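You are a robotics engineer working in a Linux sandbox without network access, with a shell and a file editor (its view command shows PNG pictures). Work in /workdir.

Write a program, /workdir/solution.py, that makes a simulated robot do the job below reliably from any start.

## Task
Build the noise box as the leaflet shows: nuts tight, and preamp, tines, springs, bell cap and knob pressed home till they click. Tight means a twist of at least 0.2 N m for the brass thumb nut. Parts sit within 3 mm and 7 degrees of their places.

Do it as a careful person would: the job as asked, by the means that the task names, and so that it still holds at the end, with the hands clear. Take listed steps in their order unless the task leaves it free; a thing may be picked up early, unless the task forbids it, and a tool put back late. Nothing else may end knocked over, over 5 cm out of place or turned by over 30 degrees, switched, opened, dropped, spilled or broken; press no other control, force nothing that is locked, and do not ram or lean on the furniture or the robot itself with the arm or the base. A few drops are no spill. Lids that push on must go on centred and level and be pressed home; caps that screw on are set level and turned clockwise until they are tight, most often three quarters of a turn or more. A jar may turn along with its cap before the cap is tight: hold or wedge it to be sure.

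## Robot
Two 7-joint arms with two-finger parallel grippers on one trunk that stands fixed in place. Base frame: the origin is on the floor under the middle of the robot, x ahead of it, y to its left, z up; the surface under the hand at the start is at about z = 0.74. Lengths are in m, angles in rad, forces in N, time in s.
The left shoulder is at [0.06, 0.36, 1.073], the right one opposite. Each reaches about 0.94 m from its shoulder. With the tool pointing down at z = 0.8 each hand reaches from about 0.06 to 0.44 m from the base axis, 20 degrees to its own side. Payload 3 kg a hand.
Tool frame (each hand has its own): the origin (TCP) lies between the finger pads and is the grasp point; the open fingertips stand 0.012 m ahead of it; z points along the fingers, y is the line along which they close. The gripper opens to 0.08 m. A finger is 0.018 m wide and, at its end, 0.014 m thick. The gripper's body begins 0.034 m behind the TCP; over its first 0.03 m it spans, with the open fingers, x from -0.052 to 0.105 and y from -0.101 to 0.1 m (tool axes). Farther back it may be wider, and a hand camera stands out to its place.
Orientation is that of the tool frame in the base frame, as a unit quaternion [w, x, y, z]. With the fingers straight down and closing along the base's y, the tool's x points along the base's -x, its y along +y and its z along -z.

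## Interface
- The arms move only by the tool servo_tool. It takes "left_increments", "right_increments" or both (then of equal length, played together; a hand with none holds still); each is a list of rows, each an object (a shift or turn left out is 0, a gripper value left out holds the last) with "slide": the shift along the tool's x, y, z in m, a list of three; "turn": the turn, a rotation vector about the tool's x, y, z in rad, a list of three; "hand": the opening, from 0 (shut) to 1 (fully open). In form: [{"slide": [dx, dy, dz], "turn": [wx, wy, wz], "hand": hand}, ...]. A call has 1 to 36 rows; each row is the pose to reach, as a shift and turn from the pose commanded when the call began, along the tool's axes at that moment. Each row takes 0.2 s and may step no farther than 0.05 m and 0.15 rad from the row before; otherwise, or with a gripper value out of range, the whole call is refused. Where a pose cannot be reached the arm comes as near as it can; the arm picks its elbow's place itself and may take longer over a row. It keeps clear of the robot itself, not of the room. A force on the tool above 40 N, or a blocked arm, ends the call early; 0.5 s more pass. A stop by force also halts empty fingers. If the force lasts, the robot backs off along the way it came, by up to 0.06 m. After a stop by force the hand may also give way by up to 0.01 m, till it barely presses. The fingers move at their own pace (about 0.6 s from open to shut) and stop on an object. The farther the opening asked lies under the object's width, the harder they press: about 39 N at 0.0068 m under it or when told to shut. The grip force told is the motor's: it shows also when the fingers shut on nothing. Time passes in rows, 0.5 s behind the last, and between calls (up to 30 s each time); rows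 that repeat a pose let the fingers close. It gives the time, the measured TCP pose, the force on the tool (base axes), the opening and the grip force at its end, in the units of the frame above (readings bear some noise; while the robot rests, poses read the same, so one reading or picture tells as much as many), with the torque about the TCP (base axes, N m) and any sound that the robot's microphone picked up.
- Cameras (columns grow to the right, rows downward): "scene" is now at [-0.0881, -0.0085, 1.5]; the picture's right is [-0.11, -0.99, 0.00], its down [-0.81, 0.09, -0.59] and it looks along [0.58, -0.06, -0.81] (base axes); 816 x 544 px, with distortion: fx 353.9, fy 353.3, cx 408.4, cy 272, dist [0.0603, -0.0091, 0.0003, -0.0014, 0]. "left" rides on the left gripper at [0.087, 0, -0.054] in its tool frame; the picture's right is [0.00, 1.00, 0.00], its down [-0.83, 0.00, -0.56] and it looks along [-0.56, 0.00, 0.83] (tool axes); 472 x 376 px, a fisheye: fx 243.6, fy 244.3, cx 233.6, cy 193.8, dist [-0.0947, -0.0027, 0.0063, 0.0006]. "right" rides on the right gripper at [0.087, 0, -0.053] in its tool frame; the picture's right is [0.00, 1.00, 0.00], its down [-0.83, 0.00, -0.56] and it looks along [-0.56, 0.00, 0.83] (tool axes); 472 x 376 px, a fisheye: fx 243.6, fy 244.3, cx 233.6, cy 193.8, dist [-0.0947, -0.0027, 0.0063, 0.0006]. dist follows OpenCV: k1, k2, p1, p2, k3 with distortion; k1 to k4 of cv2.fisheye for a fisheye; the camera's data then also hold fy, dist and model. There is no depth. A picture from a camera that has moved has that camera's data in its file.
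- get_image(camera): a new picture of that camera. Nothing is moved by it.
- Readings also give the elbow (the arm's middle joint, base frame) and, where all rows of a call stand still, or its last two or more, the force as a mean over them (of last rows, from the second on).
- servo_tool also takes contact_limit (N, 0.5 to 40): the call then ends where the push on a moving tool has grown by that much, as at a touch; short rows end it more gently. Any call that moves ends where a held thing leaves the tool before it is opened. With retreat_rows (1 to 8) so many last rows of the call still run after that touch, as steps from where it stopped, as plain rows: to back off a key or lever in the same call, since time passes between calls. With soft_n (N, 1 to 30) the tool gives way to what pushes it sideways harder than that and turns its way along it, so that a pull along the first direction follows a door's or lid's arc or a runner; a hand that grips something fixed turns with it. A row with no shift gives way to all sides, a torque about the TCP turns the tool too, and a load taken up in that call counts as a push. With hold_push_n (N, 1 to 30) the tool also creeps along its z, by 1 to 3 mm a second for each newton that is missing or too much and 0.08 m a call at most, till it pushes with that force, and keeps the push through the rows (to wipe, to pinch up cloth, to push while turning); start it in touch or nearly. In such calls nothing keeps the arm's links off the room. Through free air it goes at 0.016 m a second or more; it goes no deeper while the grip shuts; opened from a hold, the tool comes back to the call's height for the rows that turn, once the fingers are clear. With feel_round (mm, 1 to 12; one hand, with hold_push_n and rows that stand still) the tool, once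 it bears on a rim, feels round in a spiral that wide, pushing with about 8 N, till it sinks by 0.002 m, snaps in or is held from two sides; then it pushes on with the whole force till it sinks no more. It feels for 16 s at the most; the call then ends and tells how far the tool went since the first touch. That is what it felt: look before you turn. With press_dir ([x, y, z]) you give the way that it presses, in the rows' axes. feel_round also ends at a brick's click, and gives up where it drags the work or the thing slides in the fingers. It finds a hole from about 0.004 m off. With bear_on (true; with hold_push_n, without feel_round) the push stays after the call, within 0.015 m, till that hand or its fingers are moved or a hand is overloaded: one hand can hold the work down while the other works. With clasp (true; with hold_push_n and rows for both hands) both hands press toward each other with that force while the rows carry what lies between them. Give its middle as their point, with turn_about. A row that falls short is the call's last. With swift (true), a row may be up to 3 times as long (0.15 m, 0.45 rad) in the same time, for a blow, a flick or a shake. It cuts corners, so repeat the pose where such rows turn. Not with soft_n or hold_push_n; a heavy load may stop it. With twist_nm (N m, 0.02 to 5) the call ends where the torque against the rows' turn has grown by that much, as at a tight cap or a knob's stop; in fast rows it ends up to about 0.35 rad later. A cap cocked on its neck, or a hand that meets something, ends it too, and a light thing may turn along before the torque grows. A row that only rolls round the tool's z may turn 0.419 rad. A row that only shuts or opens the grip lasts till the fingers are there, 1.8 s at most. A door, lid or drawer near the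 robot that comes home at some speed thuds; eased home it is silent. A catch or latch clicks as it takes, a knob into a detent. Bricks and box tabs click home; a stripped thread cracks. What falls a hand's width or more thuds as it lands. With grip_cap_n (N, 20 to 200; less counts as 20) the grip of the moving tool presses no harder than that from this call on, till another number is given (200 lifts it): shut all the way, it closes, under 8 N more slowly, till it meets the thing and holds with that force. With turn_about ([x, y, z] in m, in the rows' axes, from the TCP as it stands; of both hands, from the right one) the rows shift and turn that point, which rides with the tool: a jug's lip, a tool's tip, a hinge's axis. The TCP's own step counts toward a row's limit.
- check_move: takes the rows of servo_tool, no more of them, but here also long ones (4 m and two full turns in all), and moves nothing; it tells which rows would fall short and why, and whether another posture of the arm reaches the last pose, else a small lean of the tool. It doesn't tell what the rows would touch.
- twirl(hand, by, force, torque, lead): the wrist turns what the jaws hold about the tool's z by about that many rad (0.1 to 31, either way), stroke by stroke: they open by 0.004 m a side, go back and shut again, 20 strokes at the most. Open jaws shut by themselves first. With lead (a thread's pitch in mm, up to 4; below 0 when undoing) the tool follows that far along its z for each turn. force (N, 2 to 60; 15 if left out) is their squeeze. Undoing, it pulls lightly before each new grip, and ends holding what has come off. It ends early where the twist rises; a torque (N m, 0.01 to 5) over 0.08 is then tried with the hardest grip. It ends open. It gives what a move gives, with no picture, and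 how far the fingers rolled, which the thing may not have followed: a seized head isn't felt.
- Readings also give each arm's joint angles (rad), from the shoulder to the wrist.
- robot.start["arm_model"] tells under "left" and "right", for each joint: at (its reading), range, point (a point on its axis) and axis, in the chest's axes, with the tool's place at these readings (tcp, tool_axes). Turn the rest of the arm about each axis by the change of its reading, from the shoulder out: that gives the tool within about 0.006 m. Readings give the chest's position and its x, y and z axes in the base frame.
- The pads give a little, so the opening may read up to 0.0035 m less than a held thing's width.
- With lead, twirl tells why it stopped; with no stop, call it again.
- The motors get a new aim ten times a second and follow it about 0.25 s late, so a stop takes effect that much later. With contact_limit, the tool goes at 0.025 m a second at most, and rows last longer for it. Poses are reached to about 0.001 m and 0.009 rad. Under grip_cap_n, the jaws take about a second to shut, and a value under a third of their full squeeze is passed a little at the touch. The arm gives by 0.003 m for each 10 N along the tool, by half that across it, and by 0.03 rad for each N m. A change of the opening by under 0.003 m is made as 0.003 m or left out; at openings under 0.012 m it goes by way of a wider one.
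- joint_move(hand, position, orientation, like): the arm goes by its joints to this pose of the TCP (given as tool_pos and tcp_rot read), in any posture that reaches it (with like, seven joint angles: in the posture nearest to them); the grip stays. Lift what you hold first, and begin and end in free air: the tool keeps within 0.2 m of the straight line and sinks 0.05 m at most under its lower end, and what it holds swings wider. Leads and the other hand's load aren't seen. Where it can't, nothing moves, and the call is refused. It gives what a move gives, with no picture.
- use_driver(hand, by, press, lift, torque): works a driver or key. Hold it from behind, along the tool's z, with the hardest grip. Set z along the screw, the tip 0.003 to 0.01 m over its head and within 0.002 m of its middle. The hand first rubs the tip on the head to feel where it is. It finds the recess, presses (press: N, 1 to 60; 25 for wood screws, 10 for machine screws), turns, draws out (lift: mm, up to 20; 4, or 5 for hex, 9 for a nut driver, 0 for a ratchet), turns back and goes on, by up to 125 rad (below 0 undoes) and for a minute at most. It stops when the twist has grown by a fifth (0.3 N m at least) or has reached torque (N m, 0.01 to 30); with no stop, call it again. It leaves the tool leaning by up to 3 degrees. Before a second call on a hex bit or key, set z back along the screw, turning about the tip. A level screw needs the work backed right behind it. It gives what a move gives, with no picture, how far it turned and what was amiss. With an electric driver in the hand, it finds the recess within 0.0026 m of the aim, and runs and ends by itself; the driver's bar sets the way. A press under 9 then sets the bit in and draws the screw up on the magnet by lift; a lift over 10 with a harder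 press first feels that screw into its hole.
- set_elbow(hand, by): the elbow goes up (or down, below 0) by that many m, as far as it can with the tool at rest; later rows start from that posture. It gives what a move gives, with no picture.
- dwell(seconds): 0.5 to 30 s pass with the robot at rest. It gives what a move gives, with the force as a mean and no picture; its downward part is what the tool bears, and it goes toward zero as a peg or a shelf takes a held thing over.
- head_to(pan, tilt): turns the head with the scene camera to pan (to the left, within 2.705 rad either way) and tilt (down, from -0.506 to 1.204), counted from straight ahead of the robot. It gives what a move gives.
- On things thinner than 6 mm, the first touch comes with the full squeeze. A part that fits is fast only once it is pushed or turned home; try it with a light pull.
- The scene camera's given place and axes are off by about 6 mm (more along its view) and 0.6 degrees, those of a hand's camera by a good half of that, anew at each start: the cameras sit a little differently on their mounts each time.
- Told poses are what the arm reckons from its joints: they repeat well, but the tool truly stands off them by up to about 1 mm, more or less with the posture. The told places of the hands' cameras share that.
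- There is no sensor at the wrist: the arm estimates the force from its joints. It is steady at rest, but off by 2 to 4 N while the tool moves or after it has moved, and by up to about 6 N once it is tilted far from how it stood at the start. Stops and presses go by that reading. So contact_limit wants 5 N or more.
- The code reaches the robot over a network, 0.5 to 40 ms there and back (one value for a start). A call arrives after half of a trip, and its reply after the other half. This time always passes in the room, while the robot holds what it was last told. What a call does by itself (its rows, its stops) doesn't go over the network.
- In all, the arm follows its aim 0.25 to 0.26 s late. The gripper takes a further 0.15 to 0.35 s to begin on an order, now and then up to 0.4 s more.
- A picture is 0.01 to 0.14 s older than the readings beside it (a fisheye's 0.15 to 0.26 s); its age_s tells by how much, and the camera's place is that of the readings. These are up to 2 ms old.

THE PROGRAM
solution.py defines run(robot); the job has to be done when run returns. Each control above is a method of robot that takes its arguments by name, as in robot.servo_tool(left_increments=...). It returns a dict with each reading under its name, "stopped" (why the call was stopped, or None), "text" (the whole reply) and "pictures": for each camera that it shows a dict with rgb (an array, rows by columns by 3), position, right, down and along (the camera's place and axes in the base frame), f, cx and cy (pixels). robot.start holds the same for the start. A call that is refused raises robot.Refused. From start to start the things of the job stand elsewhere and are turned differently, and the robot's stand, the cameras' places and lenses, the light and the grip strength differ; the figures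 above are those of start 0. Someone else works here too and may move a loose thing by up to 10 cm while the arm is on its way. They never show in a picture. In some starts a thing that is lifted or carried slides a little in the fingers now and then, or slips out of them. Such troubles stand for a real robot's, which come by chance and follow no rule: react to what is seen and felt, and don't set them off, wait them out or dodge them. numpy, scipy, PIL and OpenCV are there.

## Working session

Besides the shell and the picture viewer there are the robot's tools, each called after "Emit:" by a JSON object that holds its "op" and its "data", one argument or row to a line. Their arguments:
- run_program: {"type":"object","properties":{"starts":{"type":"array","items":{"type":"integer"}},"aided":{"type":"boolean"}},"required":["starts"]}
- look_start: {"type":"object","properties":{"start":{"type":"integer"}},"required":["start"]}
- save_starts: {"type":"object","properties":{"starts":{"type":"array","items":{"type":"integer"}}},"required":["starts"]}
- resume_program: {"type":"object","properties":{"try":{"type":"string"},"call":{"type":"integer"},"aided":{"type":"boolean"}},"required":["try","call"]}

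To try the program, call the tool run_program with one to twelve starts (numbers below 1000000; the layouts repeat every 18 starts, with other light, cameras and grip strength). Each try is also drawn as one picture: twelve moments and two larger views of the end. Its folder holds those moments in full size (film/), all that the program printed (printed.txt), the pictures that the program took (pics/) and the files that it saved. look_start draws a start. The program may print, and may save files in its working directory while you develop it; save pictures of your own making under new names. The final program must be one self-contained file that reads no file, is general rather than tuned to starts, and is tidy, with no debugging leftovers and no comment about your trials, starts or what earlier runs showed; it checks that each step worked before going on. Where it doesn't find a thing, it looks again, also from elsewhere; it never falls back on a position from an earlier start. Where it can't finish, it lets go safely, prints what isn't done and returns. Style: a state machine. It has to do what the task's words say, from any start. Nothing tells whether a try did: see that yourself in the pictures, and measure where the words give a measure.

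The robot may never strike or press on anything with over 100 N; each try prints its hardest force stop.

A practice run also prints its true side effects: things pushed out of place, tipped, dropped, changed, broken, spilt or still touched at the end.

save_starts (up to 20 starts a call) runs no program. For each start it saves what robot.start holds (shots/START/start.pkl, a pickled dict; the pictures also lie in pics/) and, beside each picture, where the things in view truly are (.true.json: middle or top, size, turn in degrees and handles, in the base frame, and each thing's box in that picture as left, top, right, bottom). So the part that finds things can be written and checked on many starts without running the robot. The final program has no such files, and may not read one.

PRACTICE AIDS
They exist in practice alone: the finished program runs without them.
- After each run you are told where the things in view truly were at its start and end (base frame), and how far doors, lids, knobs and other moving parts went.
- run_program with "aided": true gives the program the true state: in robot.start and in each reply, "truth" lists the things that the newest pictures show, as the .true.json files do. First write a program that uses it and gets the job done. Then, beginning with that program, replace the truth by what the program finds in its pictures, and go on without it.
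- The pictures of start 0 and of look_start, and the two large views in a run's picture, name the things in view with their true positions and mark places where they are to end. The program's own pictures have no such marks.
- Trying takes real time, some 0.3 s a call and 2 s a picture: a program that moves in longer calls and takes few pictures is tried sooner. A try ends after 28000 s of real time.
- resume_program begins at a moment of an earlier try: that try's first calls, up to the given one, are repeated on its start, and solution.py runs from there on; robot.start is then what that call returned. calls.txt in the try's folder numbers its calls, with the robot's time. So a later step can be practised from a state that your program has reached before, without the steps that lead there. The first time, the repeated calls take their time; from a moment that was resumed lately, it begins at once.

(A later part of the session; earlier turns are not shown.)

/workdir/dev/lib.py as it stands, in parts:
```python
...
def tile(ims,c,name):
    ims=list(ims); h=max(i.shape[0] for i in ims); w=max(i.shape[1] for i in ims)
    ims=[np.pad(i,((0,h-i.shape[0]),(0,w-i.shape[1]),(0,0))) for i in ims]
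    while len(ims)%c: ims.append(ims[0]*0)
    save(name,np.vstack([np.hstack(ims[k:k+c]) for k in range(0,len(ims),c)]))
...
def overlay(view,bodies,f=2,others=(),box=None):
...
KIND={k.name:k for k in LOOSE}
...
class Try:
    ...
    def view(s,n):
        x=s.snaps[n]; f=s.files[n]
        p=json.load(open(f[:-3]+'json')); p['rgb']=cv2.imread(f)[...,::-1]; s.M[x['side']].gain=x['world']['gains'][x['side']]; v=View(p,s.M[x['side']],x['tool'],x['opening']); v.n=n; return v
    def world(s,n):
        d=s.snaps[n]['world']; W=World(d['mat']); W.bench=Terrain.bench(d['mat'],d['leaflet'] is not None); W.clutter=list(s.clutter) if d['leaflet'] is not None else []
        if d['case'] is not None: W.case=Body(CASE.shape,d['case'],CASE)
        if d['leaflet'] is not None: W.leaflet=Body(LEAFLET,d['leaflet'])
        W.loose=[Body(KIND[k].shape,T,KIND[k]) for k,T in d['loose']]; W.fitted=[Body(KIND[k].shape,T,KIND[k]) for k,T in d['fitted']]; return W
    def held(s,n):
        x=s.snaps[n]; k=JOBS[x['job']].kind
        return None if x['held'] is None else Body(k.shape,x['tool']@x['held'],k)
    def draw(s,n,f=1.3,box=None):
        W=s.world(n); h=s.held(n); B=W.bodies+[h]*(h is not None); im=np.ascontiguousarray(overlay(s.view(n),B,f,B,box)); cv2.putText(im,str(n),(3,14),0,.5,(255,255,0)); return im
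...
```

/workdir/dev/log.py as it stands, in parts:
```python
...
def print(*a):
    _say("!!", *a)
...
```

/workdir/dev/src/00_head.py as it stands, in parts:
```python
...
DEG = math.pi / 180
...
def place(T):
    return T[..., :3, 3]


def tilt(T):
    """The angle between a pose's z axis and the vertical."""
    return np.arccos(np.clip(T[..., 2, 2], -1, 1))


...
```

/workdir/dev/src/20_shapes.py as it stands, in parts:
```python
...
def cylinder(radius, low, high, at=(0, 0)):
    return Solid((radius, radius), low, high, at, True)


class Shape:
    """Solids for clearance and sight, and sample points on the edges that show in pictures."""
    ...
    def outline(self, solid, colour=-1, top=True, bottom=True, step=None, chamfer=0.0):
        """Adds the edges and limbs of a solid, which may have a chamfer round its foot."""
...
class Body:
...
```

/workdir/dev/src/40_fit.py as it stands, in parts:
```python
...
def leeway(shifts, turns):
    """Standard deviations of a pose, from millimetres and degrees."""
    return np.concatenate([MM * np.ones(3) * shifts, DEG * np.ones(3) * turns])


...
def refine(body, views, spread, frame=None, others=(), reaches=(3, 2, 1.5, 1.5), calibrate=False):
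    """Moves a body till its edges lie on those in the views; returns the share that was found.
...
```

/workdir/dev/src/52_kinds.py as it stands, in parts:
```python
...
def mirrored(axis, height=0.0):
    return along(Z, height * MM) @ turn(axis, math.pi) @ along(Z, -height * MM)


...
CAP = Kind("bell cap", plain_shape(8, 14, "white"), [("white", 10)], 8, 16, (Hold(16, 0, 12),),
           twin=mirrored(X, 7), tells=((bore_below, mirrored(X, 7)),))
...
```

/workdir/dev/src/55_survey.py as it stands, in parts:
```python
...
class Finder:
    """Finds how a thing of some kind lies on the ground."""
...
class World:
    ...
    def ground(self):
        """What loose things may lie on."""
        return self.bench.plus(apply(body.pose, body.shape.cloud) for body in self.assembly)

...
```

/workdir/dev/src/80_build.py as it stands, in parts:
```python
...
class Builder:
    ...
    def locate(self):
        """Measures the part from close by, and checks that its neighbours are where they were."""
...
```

```bash
cd /workdir/runs; head -1 024_start270/log.txt; for s in 270 271 272 274 276 278 279 280 283; do echo "#### $s"; grep '!!' 024_start$s/log.txt | cut -c1-170 | awk '{k=$0; sub(/^ *[0-9]+ +[0-9]+ /,"",k); if(k==p){n++} else {if(n)print "   x" n+1; n=0; print}; p=k} END{if(n)print "   x" n+1}'; grep -c crack 024_start$s/log.txt; done
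```

```text
   0      0 cwd /workdir/runs/024_start270
#### 270
 732   1158 !! bell, carry: the right arm finds no way
   x15
 740   1182 !! Not done: bell, knob, bell cap
0
#### 271
  89    143 !! battery, pick: stopped in row 4 (right hand): the held thing left the tool; the commanded pose is now the measured one
  89    143 !! battery, recover: it slipped out of the fingers
 220    333 !! thumb nut, pick: no way to take it
   x7
 542    911 !! SKIP thumb nut no way to take it
 542    911 !! spring, pick: no way to take it
 913   1429 !! The noise box is built.
0
#### 272
 953   1478 !! bell cap, pick: the fingers missed it
   x11
1169   1804 !! bell cap, insert: it does not go in
   x2
1256   1925 !! Not done: bell cap
0
#### 274
  19     25 !! battery, survey: the left camera does not agree with itself
   x15
 286    386 !! Not done: battery, preamp, microphone puck, soundboard, thumb nut, thumb nut, thumb nut, thumb nut, spring, spring, spring, red tine, orange tine, yellow t
0
#### 276
 276    440 !! thumb nut, carry: stopped in row 2 (right hand): the held thing left the tool; the commanded pose is now the measured one
 276    440 !! thumb nut, recover: it slipped out of the fingers
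 610   1025 !! spring, carry: stopped in row 1 (right hand): the held thing left the tool; the commanded pose is now the measured one
 610   1025 !! spring, recover: it slipped out of the fingers
 871   1387 !! bell cap, pick: it has moved
 879   1398 !! bell cap, locate: it is not where it was
 913   1455 !! The noise box is built.
0
#### 278
 894   1398 !! bell cap, locate: it is not where it was
   x15
1023   1719 !! Not done: bell cap
0
#### 279
 440    704 !! thumb nut, pick: the fingers missed it
 509    837 !! thumb nut, locate: it is not where it was
 948   1503 !! The noise box is built.
0
#### 280
 894   1390 !! The noise box is built.
0
#### 283
 396    619 !! thumb nut, pick: it has moved
 463    748 !! thumb nut, locate: it is not where it was
 902   1386 !! bell cap, pick: the fingers missed it
   x3
1024   1575 !! The noise box is built.
0
```

```bash
cd /workdir/runs; head -40 024_start274/log.txt | cut -c1-170; grep -A40 "== 17" 024_start270/log.txt | cut -c1-200 | head -30
```

```text
   0      0 cwd /workdir/runs/024_start274
   0      0   SURVEY
  19     25 !! battery, survey: the left camera does not agree with itself
  19     25   RECOVER
  20     27   SURVEY
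  38     50 !! battery, survey: the left camera does not agree with itself
  38     50   RECOVER
  39     51   SURVEY
  57     76 !! battery, survey: the left camera does not agree with itself
  57     76   RECOVER
  58     78   SURVEY
  76    101 !! battery, survey: the left camera does not agree with itself
  76    101   RECOVER
  77    103   SURVEY
  95    126 !! battery, survey: the left camera does not agree with itself
  95    126   RECOVER
  96    128   SURVEY
 114    151 !! battery, survey: the left camera does not agree with itself
 114    151   RECOVER
 115    153   SURVEY
 133    178 !! battery, survey: the left camera does not agree with itself
 133    178   RECOVER
 134    179   SURVEY
 152    204 !! battery, survey: the left camera does not agree with itself
 152    204   RECOVER
 153    206   SURVEY
 171    229 !! battery, survey: the left camera does not agree with itself
 171    229   RECOVER
 172    231   SURVEY
 190    256 !! battery, survey: the left camera does not agree with itself
 190    256   RECOVER
 191    257   SURVEY
 209    281 !! battery, survey: the left camera does not agree with itself
 209    281   RECOVER
 210    282   SURVEY
 228    305 !! battery, survey: the left camera does not agree with itself
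 228    305   RECOVER
 229    307   SURVEY
 247    330 !! battery, survey: the left camera does not agree with itself
 247    330   RECOVER
 718   1137 == 17 bell
 718   1137   LOCATE
 724   1145     locate bell(273,-58,9)t0 m2.30 err(-0.6,-0.4,-0.1) t0/0 v [721, 724]
 724   1145   PICK
 724   1145     grasp right c2.0 w48 lean 20/20 at(3,-0,18) 
 728   1152     refine (0.83) d(0.0,-0.0,0.1) r(-0.0,0.0,-0.0) 
 732   1158   CARRY
 732   1158 !! bell, carry: the right arm finds no way
 732   1158   RECOVER
 733   1160   CARRY
 733   1160 !! bell, carry: the right arm finds no way
 733   1160   RECOVER
 734   1162   CARRY
 734   1162 !! bell, carry: the right arm finds no way
 734   1162   RECOVER
 735   1164   CARRY
 735   1164 !! bell, carry: the right arm finds no way
 735   1164   RECOVER
 735   1164   CARRY
 735   1164 !! bell, carry: the right arm finds no way
 735   1164   RECOVER
 735   1164   CARRY
 735   1164 !! bell, carry: the right arm finds no way
 735   1164   RECOVER
 735   1164   CARRY
 735   1164 !! bell, carry: the right arm finds no way
 735   1164   RECOVER
 735   1164   CARRY
 735   1164 !! bell, carry: the right arm finds no way
 735   1164   RECOVER
```

```bash
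cd /workdir/dev; export OMP_NUM_THREADS=1 OPENBLAS_NUM_THREADS=1; sed -n 1,140p src/30_view.py; cat > t1.py <<'E'
from lib import *
t=Try('024_start274'); ns=list(t.snaps)[:12]; print(ns, [n in t.files for n in ns])
tile([t.draw(n,0.95) for n in ns if n in t.files],4,'a.png')
E
python t1.py
```

```text
# ------------------------------------------------------------------------------------- pictures

EYE = MM * np.array([87.0, 0.0, -54.0])
MAT_BLUE = np.array([80, 110, 143], np.float32)
ANY_HUE = (-90, 400)
PAINTS = {  # ranges of hue, saturation and value in a balanced picture
    "mat": ((203, 218), (0.3, 0.62), (50, 400)),
    "wood": ((25, 40), (0.16, 0.54), (105, 400)),
    "walnut": ((-15, 27), (0.13, 0.6), (25, 175)),
    "brass": ((34, 62), (0.38, 1.1), (35, 400)),
    "copper": ((8, 28), (0.45, 1.1), (35, 400)),
    "teal": ((171, 199), (0.27, 1.1), (35, 400)),
    "red": ((-14, 13), (0.48, 1.1), (45, 400)),
    "orange": ((15, 29), (0.53, 1.1), (60, 400)),
    "yellow": ((38, 62), (0.5, 1.1), (100, 400)),
    "green": ((85, 169), (0.3, 1.1), (35, 400)),
    "blue": ((219, 246), (0.3, 1.1), (50, 400)),
    "purple": ((252, 312), (0.24, 1.1), (45, 400)),
    "black": (ANY_HUE, (-0.1, 1.1), (-20, 72)),
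    "steel": (ANY_HUE, (-0.1, 0.27), (55, 400)),
    "white": (ANY_HUE, (-0.1, 0.24), (165, 900)),
    "paper": (ANY_HUE, (-0.1, 0.2), (110, 900)),
}


def finger_corners(opening):
    """Boxes round the parts of the two fingers, as corners in the tool frame."""
    inner = opening / 2 / MM
    sections = [(12, 9, inner, inner + 14), (-7, 9, inner, inner + 14),
                (-22, 10.5, inner + 3, inner + 27), (-34, 10.5, inner + 3, inner + 27)]
    rings = [MM * np.array([[x, y, z] for x in (-half, half) for y in (near, far)])
             for z, half, near, far in sections]
    return [np.vstack(pair) * [1, side, 1] for pair in zip(rings, rings[1:]) for side in (-1, 1)]


class Mount:
    """How a camera truly sits, as seen from where it is said to sit, and its colour gains."""

    def __init__(self):
        self.offset, self.gain = np.zeros(6), np.ones(3, np.float32)


class View:
    """One picture with its camera model and the mask of the pixels that show the room."""

    def __init__(self, picture, mount, tool=None, opening=0.0):
        axes = np.array([picture["right"], picture["down"], picture["along"]]).T
        self.told, self.mount, self.tool = pose(nearest_rotation(axes), picture["position"]), mount, tool
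        self.focal = np.array([picture["f"], picture.get("fy", picture["f"])])
        self.middle = np.array([picture["cx"], picture["cy"]])
        self.dist, self.fisheye = picture["dist"], picture["model"] == "fisheye"
        self.image = cv2.GaussianBlur(np.asarray(picture["rgb"], np.float32), (0, 0), 0.6)
        self.mask = np.ones(self.image.shape[:2], np.float32)
        if tool is not None:
            self.mask_gripper(opening)
        self.balance()

    @property
    def pose(self):
        return self.told @ displacement(self.mount.offset)

    def mask_gripper(self, opening):
        v, u = np.indices(self.mask.shape)
        off = np.stack([u, v], -1) - self.middle
        self.mask[np.linalg.norm(off / self.focal, axis=-1) > 0.92] = 0
        edge = self.project(apply(self.tool, MM * np.array([[22, y, -33] for y in span(-105, 105, 10)])))
        self.mask[v > np.interp(u, *edge[np.argsort(edge[:, 0])].T) - 6] = 0
        for corners in finger_corners(opening):
            outline = cv2.convexHull(self.project(apply(self.tool, corners)).round().astype(np.int32))
            cv2.fillConvexPoly(self.mask, outline, 0)
        self.mask = cv2.erode(self.mask, np.ones((5, 5)), borderValue=0)

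    def balance(self):
        """Evens out light and colour cast by the blue of the mat."""
        red, green, blue = np.moveaxis(self.image, -1, 0)
        on_mat = (self.mask > 0) & (blue > 1.35 * red) & (blue > 1.12 * green) & (blue > 45)
        if on_mat.mean() > 0.02:
            self.mount.gain = MAT_BLUE / np.median(self.image[on_mat], 0)
        self.image *= self.mount.gain

    def layers(self, pixels, paints, blur):
        """At the pixels: the blurred picture, and likewise the mask and two paints' likeness."""
        size = np.array(self.mask.shape[::-1])
        flat = pixels.reshape(-1, 2)[::7]
        low = np.clip(flat.min(0) - 3 * blur - 4, 0, size - 8).astype(int)
        high = np.clip(flat.max(0) + 3 * blur + 5, low + 8, size).astype(int)
        window = np.s_[low[1]:high[1], low[0]:high[0]]
        image = self.image[window]
        planes = cv2.merge([self.mask[window], likeness(image, paints[0]), likeness(image, paints[-1])])
        return [sample(cv2.GaussianBlur(layer, (0, 0), blur), pixels - low) for layer in (image, planes)]

    def pixels(self, points):
        """Pixels of points that are given in the camera's frame."""
        x, y, z = np.moveaxis(points, -1, 0)
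        k = self.dist
        if self.fisheye:
            r = np.hypot(x, y) + 1e-9
            angle = np.arctan2(r, z)
            s = angle * angle
            scale = angle * (1 + s * (k[0] + s * (k[1] + s * (k[2] + s * k[3])))) / r
            u, v = x * scale, y * scale
        else:
            x, y = (np.clip(c / np.maximum(z, MM), -1.6, 1.6) for c in (x, y))
            s = x * x + y * y
            scale = 1 + s * (k[0] + s * (k[1] + s * k[4]))
            u = x * scale + 2 * k[2] * x * y + k[3] * (s + 2 * x * x)
            v = y * scale + 2 * k[3] * x * y + k[2] * (s + 2 * y * y)
        return np.stack([u, v], -1) * self.focal + self.middle

    def project(self, points):
        return self.pixels(apply(inverse(self.pose), points))

    def shows(self, points):
        return sample(self.mask, self.project(points)[None])[0] > 0.99


def likeness(image, paint):
    """For each pixel, how well it matches a paint, from 0 to 1."""
    if paint == "odd":  # anything that stands out from its background
        return np.minimum(gap(image, cv2.medianBlur(image.clip(0, 255).astype(np.uint8), 81)) / 70, 1)
    hue, saturation, value = cv2.split(cv2.cvtColor(image, cv2.COLOR_RGB2HSV))
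    hue[hue > 320] -= 360
    match = 0.5
    for plane, (low, high), softness in zip((hue, saturation, value), PAINTS[paint], (6, 0.12, 30)):
        match = np.minimum(match, np.minimum(plane - low, high - plane) / softness)
    return np.maximum(match + 0.5, 0)


def sample(image, pixels, method=cv2.INTER_LINEAR):
    return cv2.remap(image, pixels.astype(np.float32), None, method)

[4, 7, 10, 13, 16, 19, 23, 26, 29, 32, 35, 38] [True, True, True, True, True, True, True, True, True, True, True, True]
```

View /workdir/tmp/a.png

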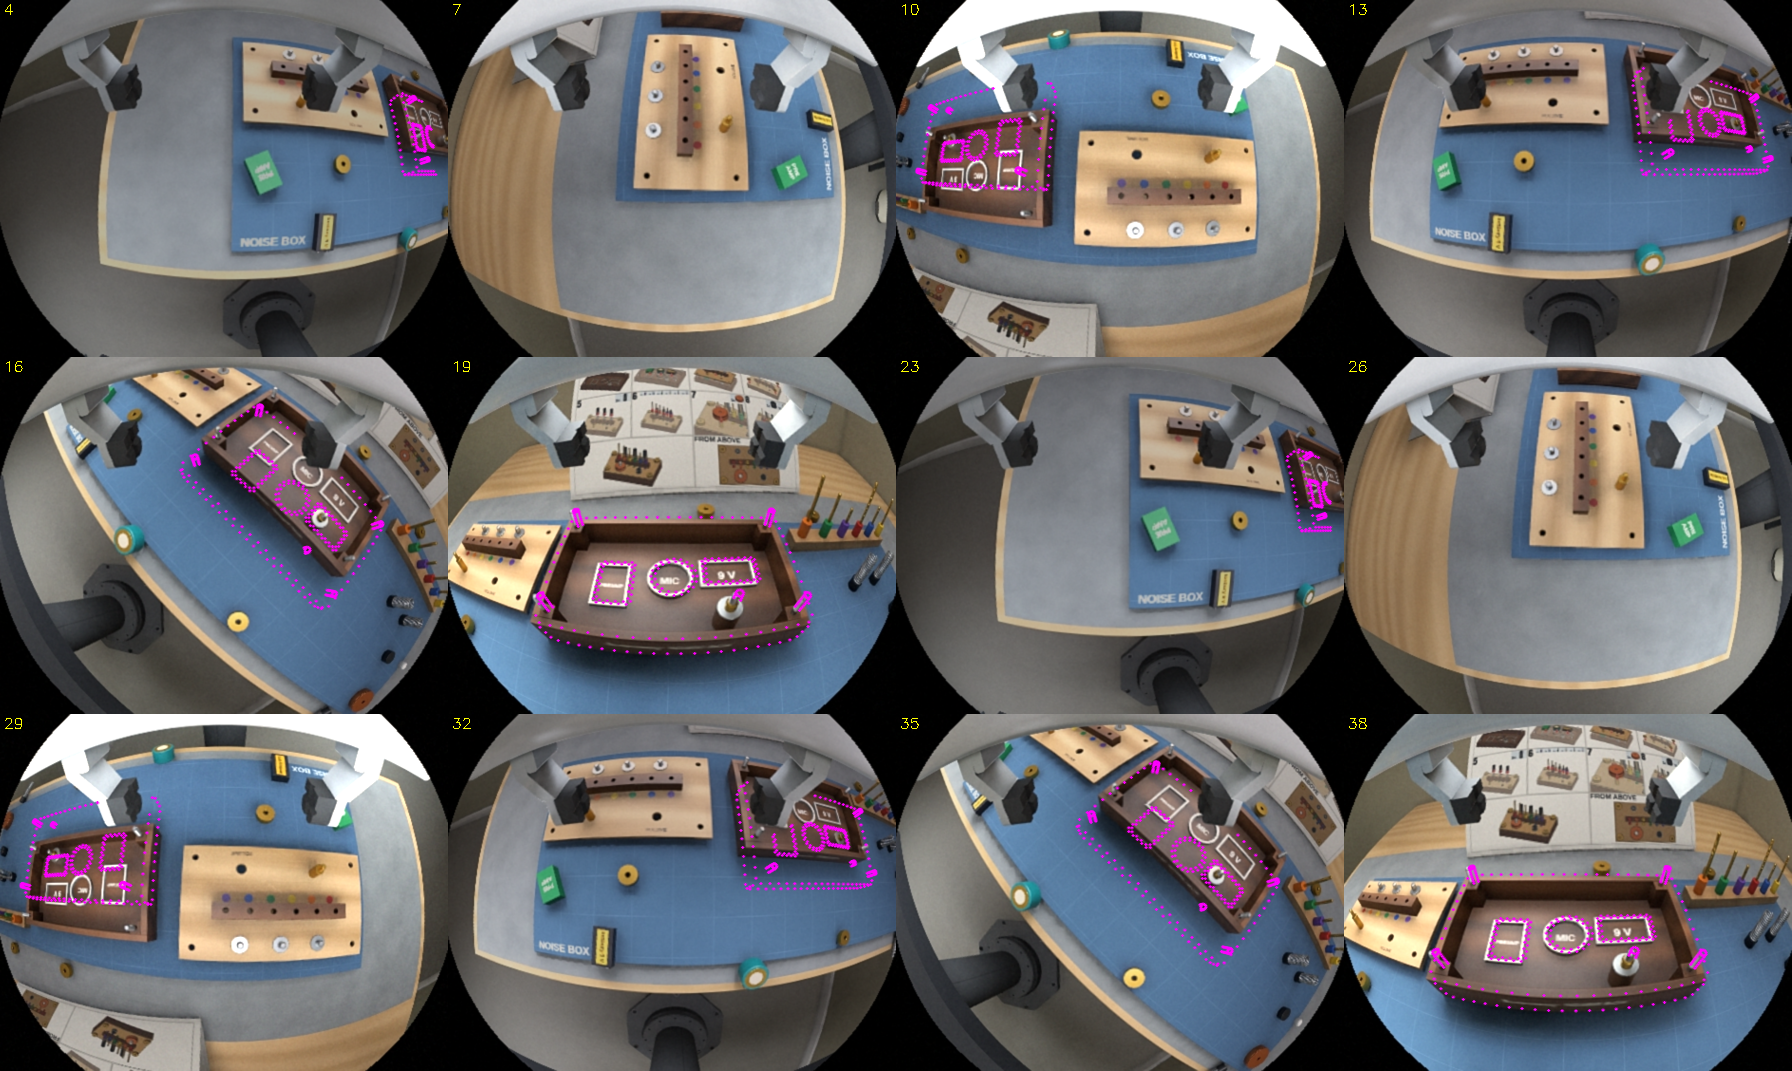

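```bash
cd /workdir/runs; grep -A45 "== 19" 024_start272/log.txt | cut -c1-190 | head -60; echo ......; tail -90 024_start272/log.txt | cut -c1-190 | head -70
```

```text
 918   1422 == 19 bell cap
 918   1422   LOCATE
 925   1432     locate bell cap(224,186,-0)t180 m2.02  v [922, 925]
 925   1432   PICK
 925   1432     grasp right c10.4 w16 lean 20/160 at(4,-5,-4) RELAY
 929   1437     refine (0.64) d(2.1,-0.1,0.4) r(-0.6,0.4,0.0) 
 933   1442   SET_DOWN
 939   1453   LOCATE
 945   1462     locate bell cap(341,-28,6)t0 m1.79  v [942, 945]
 945   1462   PICK
 945   1462     grasp right c2.8 w16 lean 20/20 at(0,0,18) 
 949   1474     refine (0.27) d(-0.2,0.3,-0.0) r(-0.0,0.0,0.0) 
 953   1478 !! bell cap, pick: the fingers missed it
 953   1478   RECOVER
 955   1481 == 19 bell cap
 955   1481   LOCATE
 961   1490     locate bell cap(339,-27,6)t0 m1.69  v [958, 961]
 961   1490   PICK
 961   1490     grasp right c2.8 w16 lean 20/20 at(0,-0,18) 
 965   1500     refine (0.28) d(-0.5,1.2,-0.0) r(-0.0,-0.0,-0.0) 
 969   1506 !! bell cap, pick: the fingers missed it
 969   1506   RECOVER
 971   1508 == 19 bell cap
 971   1508   LOCATE
 977   1517     locate bell cap(338,-25,6)t0 m1.80  v [974, 977]
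 977   1517   PICK
 977   1517     grasp right c2.9 w16 lean 20/20 at(3,1,20) 
 981   1526     refine (0.33) d(-0.3,-0.7,0.0) r(-0.0,-0.0,-0.0) 
 985   1531 !! bell cap, pick: the fingers missed it
 985   1531   RECOVER
 987   1534 == 19 bell cap
 987   1534   LOCATE
 993   1542     locate bell cap(335,-27,6)t0 m1.77  v [990, 993]
 993   1542   PICK
 993   1542     grasp right c2.8 w16 lean 20/20 at(0,0,18) 
 997   1553     refine (0.35) d(-0.5,1.4,-0.0) r(-0.0,0.0,0.0) 
1001   1558 !! bell cap, pick: the fingers missed it
1001   1558   RECOVER
1003   1560 == 19 bell cap
1003   1560   LOCATE
1009   1569     locate bell cap(333,-26,6)t0 m1.85  v [1006, 1009]
1009   1569   PICK
1009   1569     grasp right c2.8 w16 lean 20/20 at(0,0,18) 
1013   1575     refine (0.44) d(0.4,-0.5,-0.0) r(0.0,-0.0,0.0) 
1017   1580 !! bell cap, pick: the fingers missed it
1017   1580   RECOVER
1019   1583 == 19 bell cap
1019   1583   LOCATE
1025   1593     locate bell cap(333,-26,7)t0 m1.92  v [1022, 1025]
1025   1593   PICK
1025   1593     grasp right c2.8 w16 lean 20/20 at(0,0,18) 
1029   1599     refine (0.46) d(0.1,-0.2,-0.0) r(0.0,-0.0,0.0) 
1033   1604 !! bell cap, pick: the fingers missed it
1033   1604   RECOVER
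1035   1607 == 19 bell cap
1035   1607   LOCATE
1041   1616     locate bell cap(331,-25,7)t0 m1.95  v [1038, 1041]
1041   1616   PICK
1041   1616     grasp right c2.8 w16 lean 20/20 at(-0,0,18) 
1045   1623     refine (0.44) d(0.6,-0.5,-0.0) r(0.0,-0.0,0.0) 
......
1136   1757     lower 0.0149  left 11.4 off(0.7,0.8) 
1138   1758     track (0.87) d(0.3,0.0,-0.1) r(0.0,0.0,0.1) 
1138   1758     in hand (0.49,0.56) d(0.7,-0.4,0.1) r(0.0,-0.1,0.0) 
1139   1759   INSERT
1142   1762      . servo_tool right {'contact_limit': 7} z0.8489 F(-0,-3,2) o17.8 stopped in row 4 (right hand): the force on the tool changed by as muc  
1142   1762     lower 0.0156  left 9.7 off(-0.0,0.7) 
1143   1770      . servo_tool right {'hold_push_n': 10, 'feel_round': 2.5} z0.8393 F(-2,-1,1) o17.8   
1143   1770     press 10 {'feel_round': 2.5} left 0.1 off(8.4,-1.6) 
1144   1772      . servo_tool right {'hold_push_n': 22} z0.8372 F(-5,-3,21) o17.8   
1145   1773     press 22  left -1.9 off(9.7,-1.5) 
1146   1774      . servo_tool right {'hold_push_n': 30} z0.8365 F(-3,-5,30) o17.8   
1147   1776     press 30  left -2.5 off(10.8,-0.9) 
1148   1777      . servo_tool right {'hold_push_n': 30} z0.8363 F(-1,-3,29) o17.8   
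1149   1778     press 30  left -2.7 off(11.2,-0.2) 
1152   1781     track (0.88) d(-0.1,-0.2,0.0) r(0.0,-0.0,0.1) 
1152   1781     in hand (0.53,0.50) d(0.2,1.7,1.6) r(-0.0,-0.0,-0.0) 
1152   1781   INSERT
1155   1784      . servo_tool right {'contact_limit': 7} z0.8488 F(-0,-1,0) o17.8 stopped in row 4 (right hand): the force on the tool changed by as muc  
1155   1784     lower 0.0157  left 11.2 off(0.4,-0.0) 
1157   1785     track (0.87) d(0.0,0.3,-0.1) r(0.0,0.0,-0.0) 
1157   1785     in hand (0.34,0.60) d(7.9,2.5,0.4) r(-0.9,5.3,-0.0) 
1158   1786   INSERT
1161   1790      . servo_tool right {'contact_limit': 7} z0.8462 F(-2,-2,2) o17.8 stopped in row 5 (right hand): the force on the tool changed by as muc  
1161   1790     lower 0.0149  left 7.8 off(-0.6,0.1) 
1162   1794      . servo_tool right {'hold_push_n': 10, 'feel_round': 2.5} z0.8376 F(-2,-2,2) o17.8 stopped in row 6 (right hand): it sank and bears again, or is held fro  
1162   1794     press 10 {'feel_round': 2.5} left -0.6 off(-4.5,-0.6) 
1163   1796      . servo_tool right {'hold_push_n': 22} z0.8367 F(-6,-8,24) o17.8   
1164   1797     press 22  left -1.3 off(-4.7,-0.1) 
1165   1799      . servo_tool right {'hold_push_n': 30} z0.8333 F(-10,-6,24) o17.9   
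1166   1800     press 30  left -4.6 off(-5.2,0.6) 
1167   1801      . servo_tool right {'hold_push_n': 30} z0.8298 F(-6,-5,28) o17.9   
1168   1802     press 30  left -8.2 off(-5.5,1.2) 
1169   1804 !! bell cap, insert: it does not go in
1169   1804   RECOVER
1170   1806   SET_DOWN
1175   1815   LOCATE
1182   1824     locate bell cap(-37,-119,7)t0 m1.18  v [1178, 1182]
1188   1834     locate bell cap(-36,-121,7)t0 m1.32  v [1178, 1182, 1185, 1188]
1188   1834   PICK
1188   1834     grasp left c2.1 w16 lean 20/20 at(-0,0,18) 
1192   1842     refine (0.45) d(0.5,-0.5,0.0) r(-0.0,-0.0,-0.0) 
1196   1848   CARRY
1198   1850   ALIGN
1200   1851     track (0.85) d(0.9,0.0,0.1) r(-0.0,-0.0,0.4) 
1200   1851     in hand (0.26,0.31) d(-0.3,0.1,0.4) r(0.0,-0.0,0.0) 
1203   1854     track (0.86) d(0.1,-0.1,0.1) r(-0.0,-0.0,-0.0) 
1203   1854     in hand (0.36,0.31) d(-0.2,0.1,0.5) r(0.0,-0.0,0.0) 
1203   1854   INSERT
1206   1858      . servo_tool left {'contact_limit': 7} z0.8469 F(1,2,1) o15.0 stopped in row 7 (left hand): the force on the tool changed by as much  
1206   1858     lower 0.0145  left 6.2 off(-0.2,-0.5) 
1207   1859      . servo_tool left {'hold_push_n': 22} z0.8448 F(-5,2,22) o14.9   
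1208   1860     press 22  left 4.3 off(-0.2,-1.4) 
1209   1862      . servo_tool left {'hold_push_n': 30} z0.8371 F(-5,4,26) o15.0   
1210   1863     press 30  left -3.4 off(0.9,-1.9) 
1211   1864      . servo_tool left {'hold_push_n': 30} z0.8369 F(-5,4,30) o15.0   
1212   1866     press 30  left -3.6 off(0.7,-2.1) 
1215   1868     track (0.91) d(0.1,-0.0,0.0) r(-0.0,-0.0,-0.0) 
1215   1868     in hand (0.17,0.25) d(-0.1,0.2,-0.4) r(-0.0,-0.0,-0.0) 
1215   1868   INSERT
1218   1872     lower 0.0149  left -3.0 off(0.5,-0.3) 
1219   1874      . servo_tool left {'hold_push_n': 22} z0.8369 F(-2,5,22) o15.0   
1220   1875     press 22  left -4.0 off(0.4,-1.9) 
1221   1877      . servo_tool left {'hold_push_n': 30} z0.8368 F(-5,5,29) o15.0   
1222   1878     press 30  left -4.1 off(0.8,-2.0) 
1223   1880      . servo_tool left {'hold_push_n': 30} z0.8368 F(-4,5,29) o15.0   
1224   1881     press 30  left -4.2 off(0.7,-2.2) 
1227   1884     track (0.91) d(0.1,-0.2,-0.0) r(-0.0,-0.0,-0.0) 
1227   1884     in hand (0.24,0.33) d(0.3,0.5,0.1) r(-0.0,0.0,-0.0) 
1227   1884   INSERT
1230   1888     lower 0.0148  left -2.9 off(0.1,0.6) 
```

```bash
cd /workdir/runs; grep -E "seen bell cap|missing" 024_start2*/log.txt | cut -c1-120; grep -A300 "== 19" 024_start278/log.txt | grep -E "locate |SEARCH" | cut -c1-150 | head -30; grep -A300 "== 19" 024_start283/log.txt | grep -E "locate |grasp|!!|refine" | cut -c1-150 | head -30
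```

```text
024_start270/log.txt:  72     80     seen bell cap(224,-169,-2)t0
024_start270/log.txt:  72     80     missing []
024_start271/log.txt:  73     84     seen bell cap(369,-140,7)t0
024_start271/log.txt:  73     84     missing []
024_start272/log.txt:  82     93     seen bell cap(225,186,-1)t180
024_start272/log.txt:  82     93     missing []
024_start276/log.txt:  86    103     seen bell cap(372,201,-2)t0
024_start276/log.txt:  86    103     missing []
024_start278/log.txt:  82     99     seen bell cap(478,45,-2)t0
024_start278/log.txt:  82     99     missing []
024_start279/log.txt:  83    100     seen bell cap(204,10,7)t0
024_start279/log.txt:  83    100     missing []
024_start280/log.txt:  74     84     seen bell cap(469,-9,-2)t0
024_start280/log.txt:  74     84     missing []
024_start283/log.txt:  73     83     seen bell cap(301,196,3)t160
024_start283/log.txt:  73     83     missing []
 888   1383     locate bell cap(477,44,-2)t0 m1.32  v [885, 888]
 894   1398     locate bell cap(477,44,-2)t0 m1.09  v [885, 888, 891, 894]
 894   1398     locate bell cap(310,284,-0)t90 m0.38  v [891]
 894   1398     locate bell cap(330,283,-0)t90 m0.40  v [891]
 894   1398     locate bell cap(475,229,-2)t0 m0.53  v [894, 885]
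 894   1398     locate bell cap(241,-168,5)t69 m1.16  v [891]
 894   1398     locate bell cap(147,106,7)t0 m1.23  v [891]
 894   1398     locate bell cap(150,106,9)t92 m1.18  v [891]
 894   1398     locate bell cap(263,-158,10)t69 m1.22  v [891]
 894   1398     locate bell cap(378,107,8)t0 m1.03  v [888, 894, 891]
 894   1398     locate bell cap(251,-168,4)t67 m1.19  v [891]
 894   1398     locate bell cap(263,283,-2)t0 m0.62  v [891, 885]
 894   1398     locate bell cap(130,91,11)t23 m1.09  v [891]
 894   1398     locate bell cap(276,-143,7)t0 m0.70  v [891]
 894   1398     locate bell cap(282,-143,7)t0 m0.69  v [891]
 894   1398     locate bell cap(264,-155,11)t68 m1.10  v [891]
 894   1398     locate bell cap(250,-168,4)t66 m1.10  v [891]
 894   1398     locate bell cap(582,-79,-0)t96 m0.31  v [885, 891, 894]
 902   1421     locate bell cap(159,106,10)t86 m0.66  v [898, 902]
 902   1421     locate bell cap(-54,167,2)t49 m1.71  v [902]
 911   1437     locate bell cap(-54,165,6)t67 m0.46  v [907, 911]
 911   1437     locate bell cap(104,55,53)t0 m0.68  v [911, 907]
 911   1437     locate bell cap(-182,20,7)t0 m1.02  v [911]
 911   1437     locate bell cap(-306,-148,8)t92 m1.35  v [907]
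 911   1437     locate bell cap(-336,110,7)t0 m1.27  v [907, 911]
 911   1437     locate bell cap(-570,5,0)t89 m1.09  v [907]
 911   1437     locate bell cap(-180,75,7)t0 m1.18  v [911]
 911   1437     locate bell cap(-180,112,7)t0 m1.05  v [907, 911]
 911   1437     locate bell cap(34,-26,53)t0 m1.35  v [907]
 911   1437     locate bell cap(-180,43,7)t0 m0.64  v [911]
 874   1340     locate bell cap(300,195,3)t156 m1.73  v [871, 874]
 874   1340     grasp right c9.6 w16 lean 9/150 at(6,2,0) RELAY
 878   1347     refine (0.71) d(0.3,0.2,-0.0) r(-0.2,-0.6,0.3) 
 894   1372     locate bell cap(305,-22,6)t0 m1.62  v [891, 894]
 894   1372     grasp right c2.8 w16 lean 20/20 at(3,2,20) 
 898   1381     refine (0.39) d(-1.4,-0.4,0.0) r(0.0,-0.0,-0.0) 
 902   1386 !! bell cap, pick: the fingers missed it
 910   1397     locate bell cap(306,-24,9)t92 m2.01  v [907, 910]
 910   1397     grasp right c4.2 w16 lean 12/80 at(0,-9,12) RELAY
 914   1407     refine (0.84) d(-0.1,0.5,0.4) r(2.8,-0.0,-0.1) 
 931   1430     locate bell cap(346,-27,9)t180 m2.19  v [928, 931]
 931   1430     grasp right c10.1 w16 lean 30/150 at(-5,-4,-4) RELAY
 935   1436     refine (0.70) d(-1.3,3.1,0.7) r(0.5,0.3,-0.0) 
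 950   1462     locate bell cap(341,-27,7)t0 m1.64  v [947, 950]
 950   1462     grasp right c2.6 w16 lean 20/20 at(0,0,18) 
 954   1471     refine (0.31) d(-1.1,-0.4,-0.0) r(-0.0,0.0,0.0) 
 958   1476 !! bell cap, pick: the fingers missed it
 966   1486     locate bell cap(341,-28,6)t0 m1.61  v [963, 966]
 966   1486     grasp right c2.9 w16 lean 20/20 at(-1,3,20) 
 970   1495     refine (0.42) d(-0.7,0.2,0.0) r(-0.0,-0.0,-0.0) 
 974   1500 !! bell cap, pick: the fingers missed it
 982   1510     locate bell cap(339,-30,8)t89 m1.67  v [979, 982]
 982   1510     grasp right c4.1 w16 lean 9/80 at(0,9,12) RELAY
 986   1520     refine (0.76) d(0.3,-1.5,0.3) r(0.0,-0.0,1.0) 
1002   1542     locate bell cap(348,-28,7)t0 m2.01  v [999, 1002]
1002   1542     grasp right c2.2 w16 lean 20/20 at(0,0,18) 
1006   1552     refine (0.69) d(0.3,0.1,0.0) r(-0.0,-0.0,0.0) 
1024   1575 !! The noise box is built.
```

```bash
cd /workdir/dev; export OMP_NUM_THREADS=1 OPENBLAS_NUM_THREADS=1; cat > t_crop.py <<'E'
from lib import *
# usage: t_crop.py kind  try:n,n,n ...   crops round the loose/held body of that kind: plain and with overlay
ims=[]
for a in sys.argv[2:]:
    name,ns=a.split(':'); t=Try(name); keys=list(t.snaps)
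    for n in map(int,ns.split(',')):
        W=t.world(n); v=t.view(n); x=t.snaps[n]; k=KIND[sys.argv[1]]
        later=t.snaps[keys[min(keys.index(n)+(2 if x['state']=='LOCATE' and t.snaps[keys[keys.index(n)+1]]['state']=='LOCATE' else 1 if x['state']=='LOCATE' else 0),len(keys)-1)]]
        b=t.held(n) or Body(k.shape,later['part'] if later['part'] is not None else x['part'],k)
        f=4 if k.size<30 else 2.5; r=105
        A=np.ascontiguousarray(overlay(v,[],f,box=(b.centre,r))); B=overlay(v,[b],f,box=(b.centre,r)); cv2.putText(A,'%s %d'%(name[-3:],n),(3,14),0,.5,(255,255,0)); ims.append(np.vstack([A,B]))
tile(ims,8,'a.png')
E
python t_crop.py "bell cap" 024_start272:942,945,949,958,961,965 024_start283:891,894,898,947,950,954 024_start278:885,888,891,894
```

```text
(no output)
```

View /workdir/tmp/a.png

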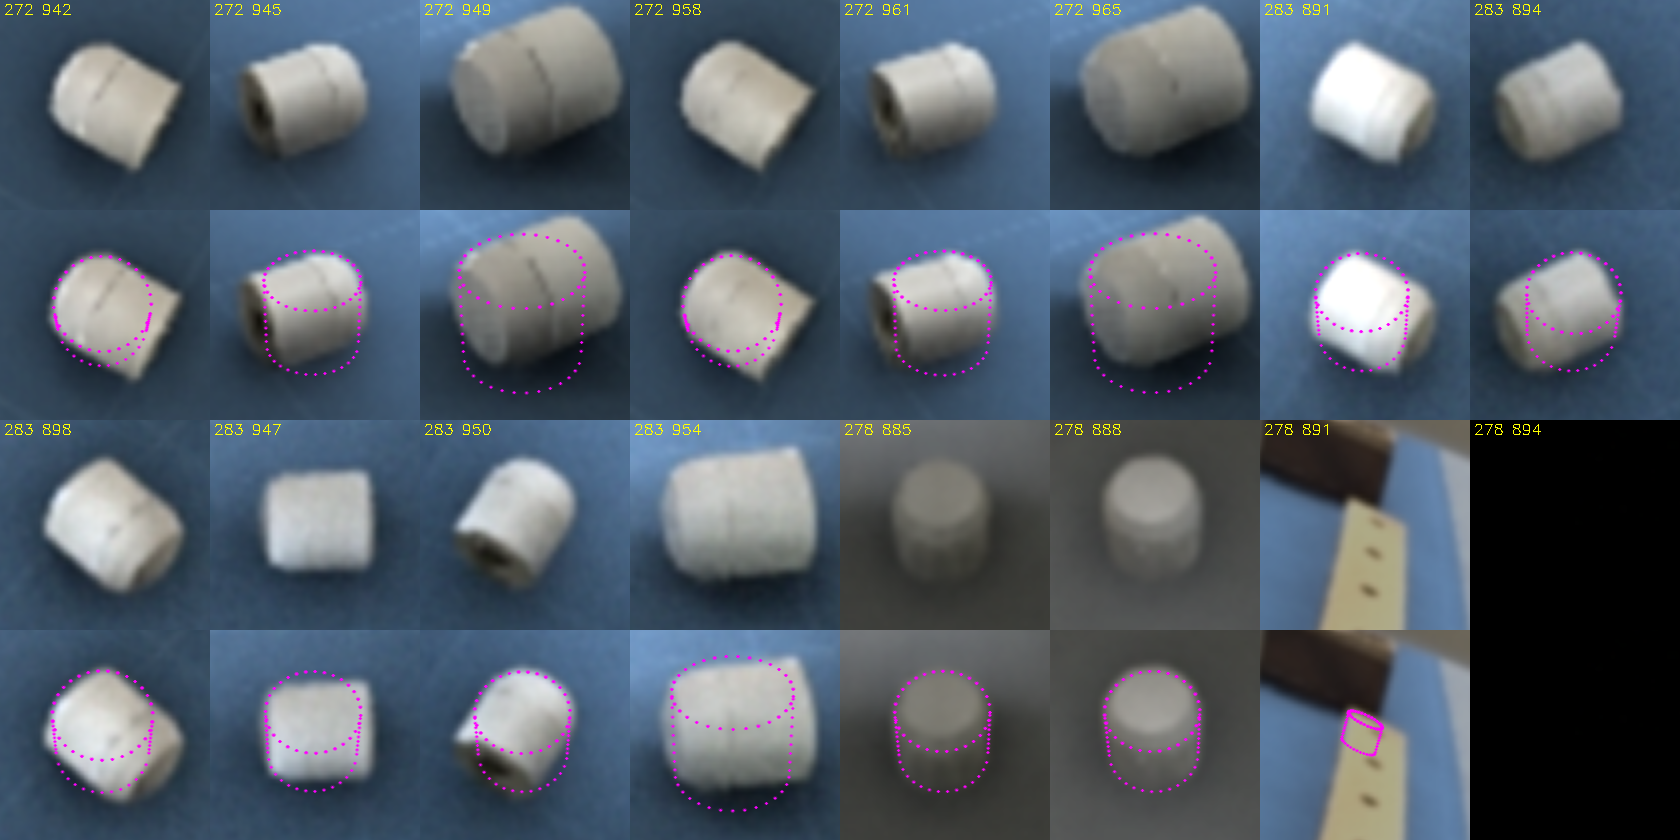

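```bash
cd /workdir/dev; export OMP_NUM_THREADS=1 OPENBLAS_NUM_THREADS=1; cat > t2.py <<'E'
from lib import *
import itertools
t=Try('024_start272'); print([x for x in t.snaps[942]['truth'] if 'cap' in x['name']]); 
for s in (270,271,276,279,280,283):
    t_=Try('024_start%d'%s); print(s,[ (x['name'],x['centre'],x.get('size')) for n in list(t_.snaps)[-8:] for x in t_.snaps[n]['truth'] if 'cap' in x['name'] or 'knob' in x['name']][-2:])
def shape(r,h,rt,H):
    body,top=cylinder(r,0,h),cylinder(rt,h,H)
    return Shape([body,top],1.6,('white',)).outline(body,0,top=False).outline(top,0,bottom=False,step=1.6)
cases=[]
for name,ns,lying in (('024_start272',(942,945,949),1),('024_start283',(891,894,898),1),('024_start283',(947,950,954),1),('024_start283',(907,910,914),1),('024_start283',(999,1002,1006),0),('024_start278',(885,888),0)):
    t=Try(name); V=[t.view(n) for n in ns]; W=t.world(ns[0]); c=place(t.snaps[ns[-1]]['part']); cases.append((V,W,c,lying))
import dataclasses
K=dataclasses.replace(CAP,shape=shape(8,16,6.7,18),height=9,twin=mirrored(X,9),tells=((bore_below,mirrored(X,9)),))
P=[]
for V,W,c,l in cases:
    b,m=Finder(K,W.ground(),V).locate(c+[0,0,.008]); P.append(b.pose); print('t%.0f m%.2f'%(tilt(b.pose)/DEG,m),b.centre)
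res=[]
for r,H,h,rt in itertools.product((7.6,7.9,8.2),(17,17.5,18,18.5),(1.5,3),(0.7,1.2,1.8)):
    S=shape(r,H-h,r-rt,H); res.append((np.mean([refine(Body(S,p),V,leeway(1,3)) for p,(V,_,_,_) in zip(P,cases)]),r,H,H-h,r-rt))
for x in sorted(res)[::-1][:8]: print(np.round(x,2))
_,r,H,h,rt=max(res); S=shape(r,h,rt,H); ims=[]
for p,(V,_,_,_) in zip(P,cases):
    b=Body(S,p); refine(b,V,leeway(1,3)); ims+=[overlay(v,[b],4,box=(b.centre,105)) for v in V]
tile(ims,9,'a.png')
E
python t2.py
```

```text
[]
270 []
271 []
276 []
279 []
280 []
283 []
t0 m1.09 [ 0.506 -0.43   0.758]
t0 m1.53 [ 0.561 -0.446  0.758]
t90 m1.87 [ 0.557 -0.482  0.757]
t88 m1.86 [ 0.561 -0.447  0.757]
t0 m1.88 [ 0.557 -0.487  0.758]
t0 m1.26 [ 0.579 -0.568  0.749]
[ 0.66  7.9  17.   15.5   6.7 ]
[ 0.66  7.9  17.5  16.    6.7 ]
[ 0.65  7.9  17.   14.    6.7 ]
[ 0.65  8.2  17.   15.5   6.4 ]
[ 0.64  7.9  17.5  14.5   6.7 ]
[ 0.64  8.2  17.   15.5   7.  ]
[ 0.64  8.2  17.5  16.    6.4 ]
[ 0.63  8.2  17.   14.    6.4 ]
```

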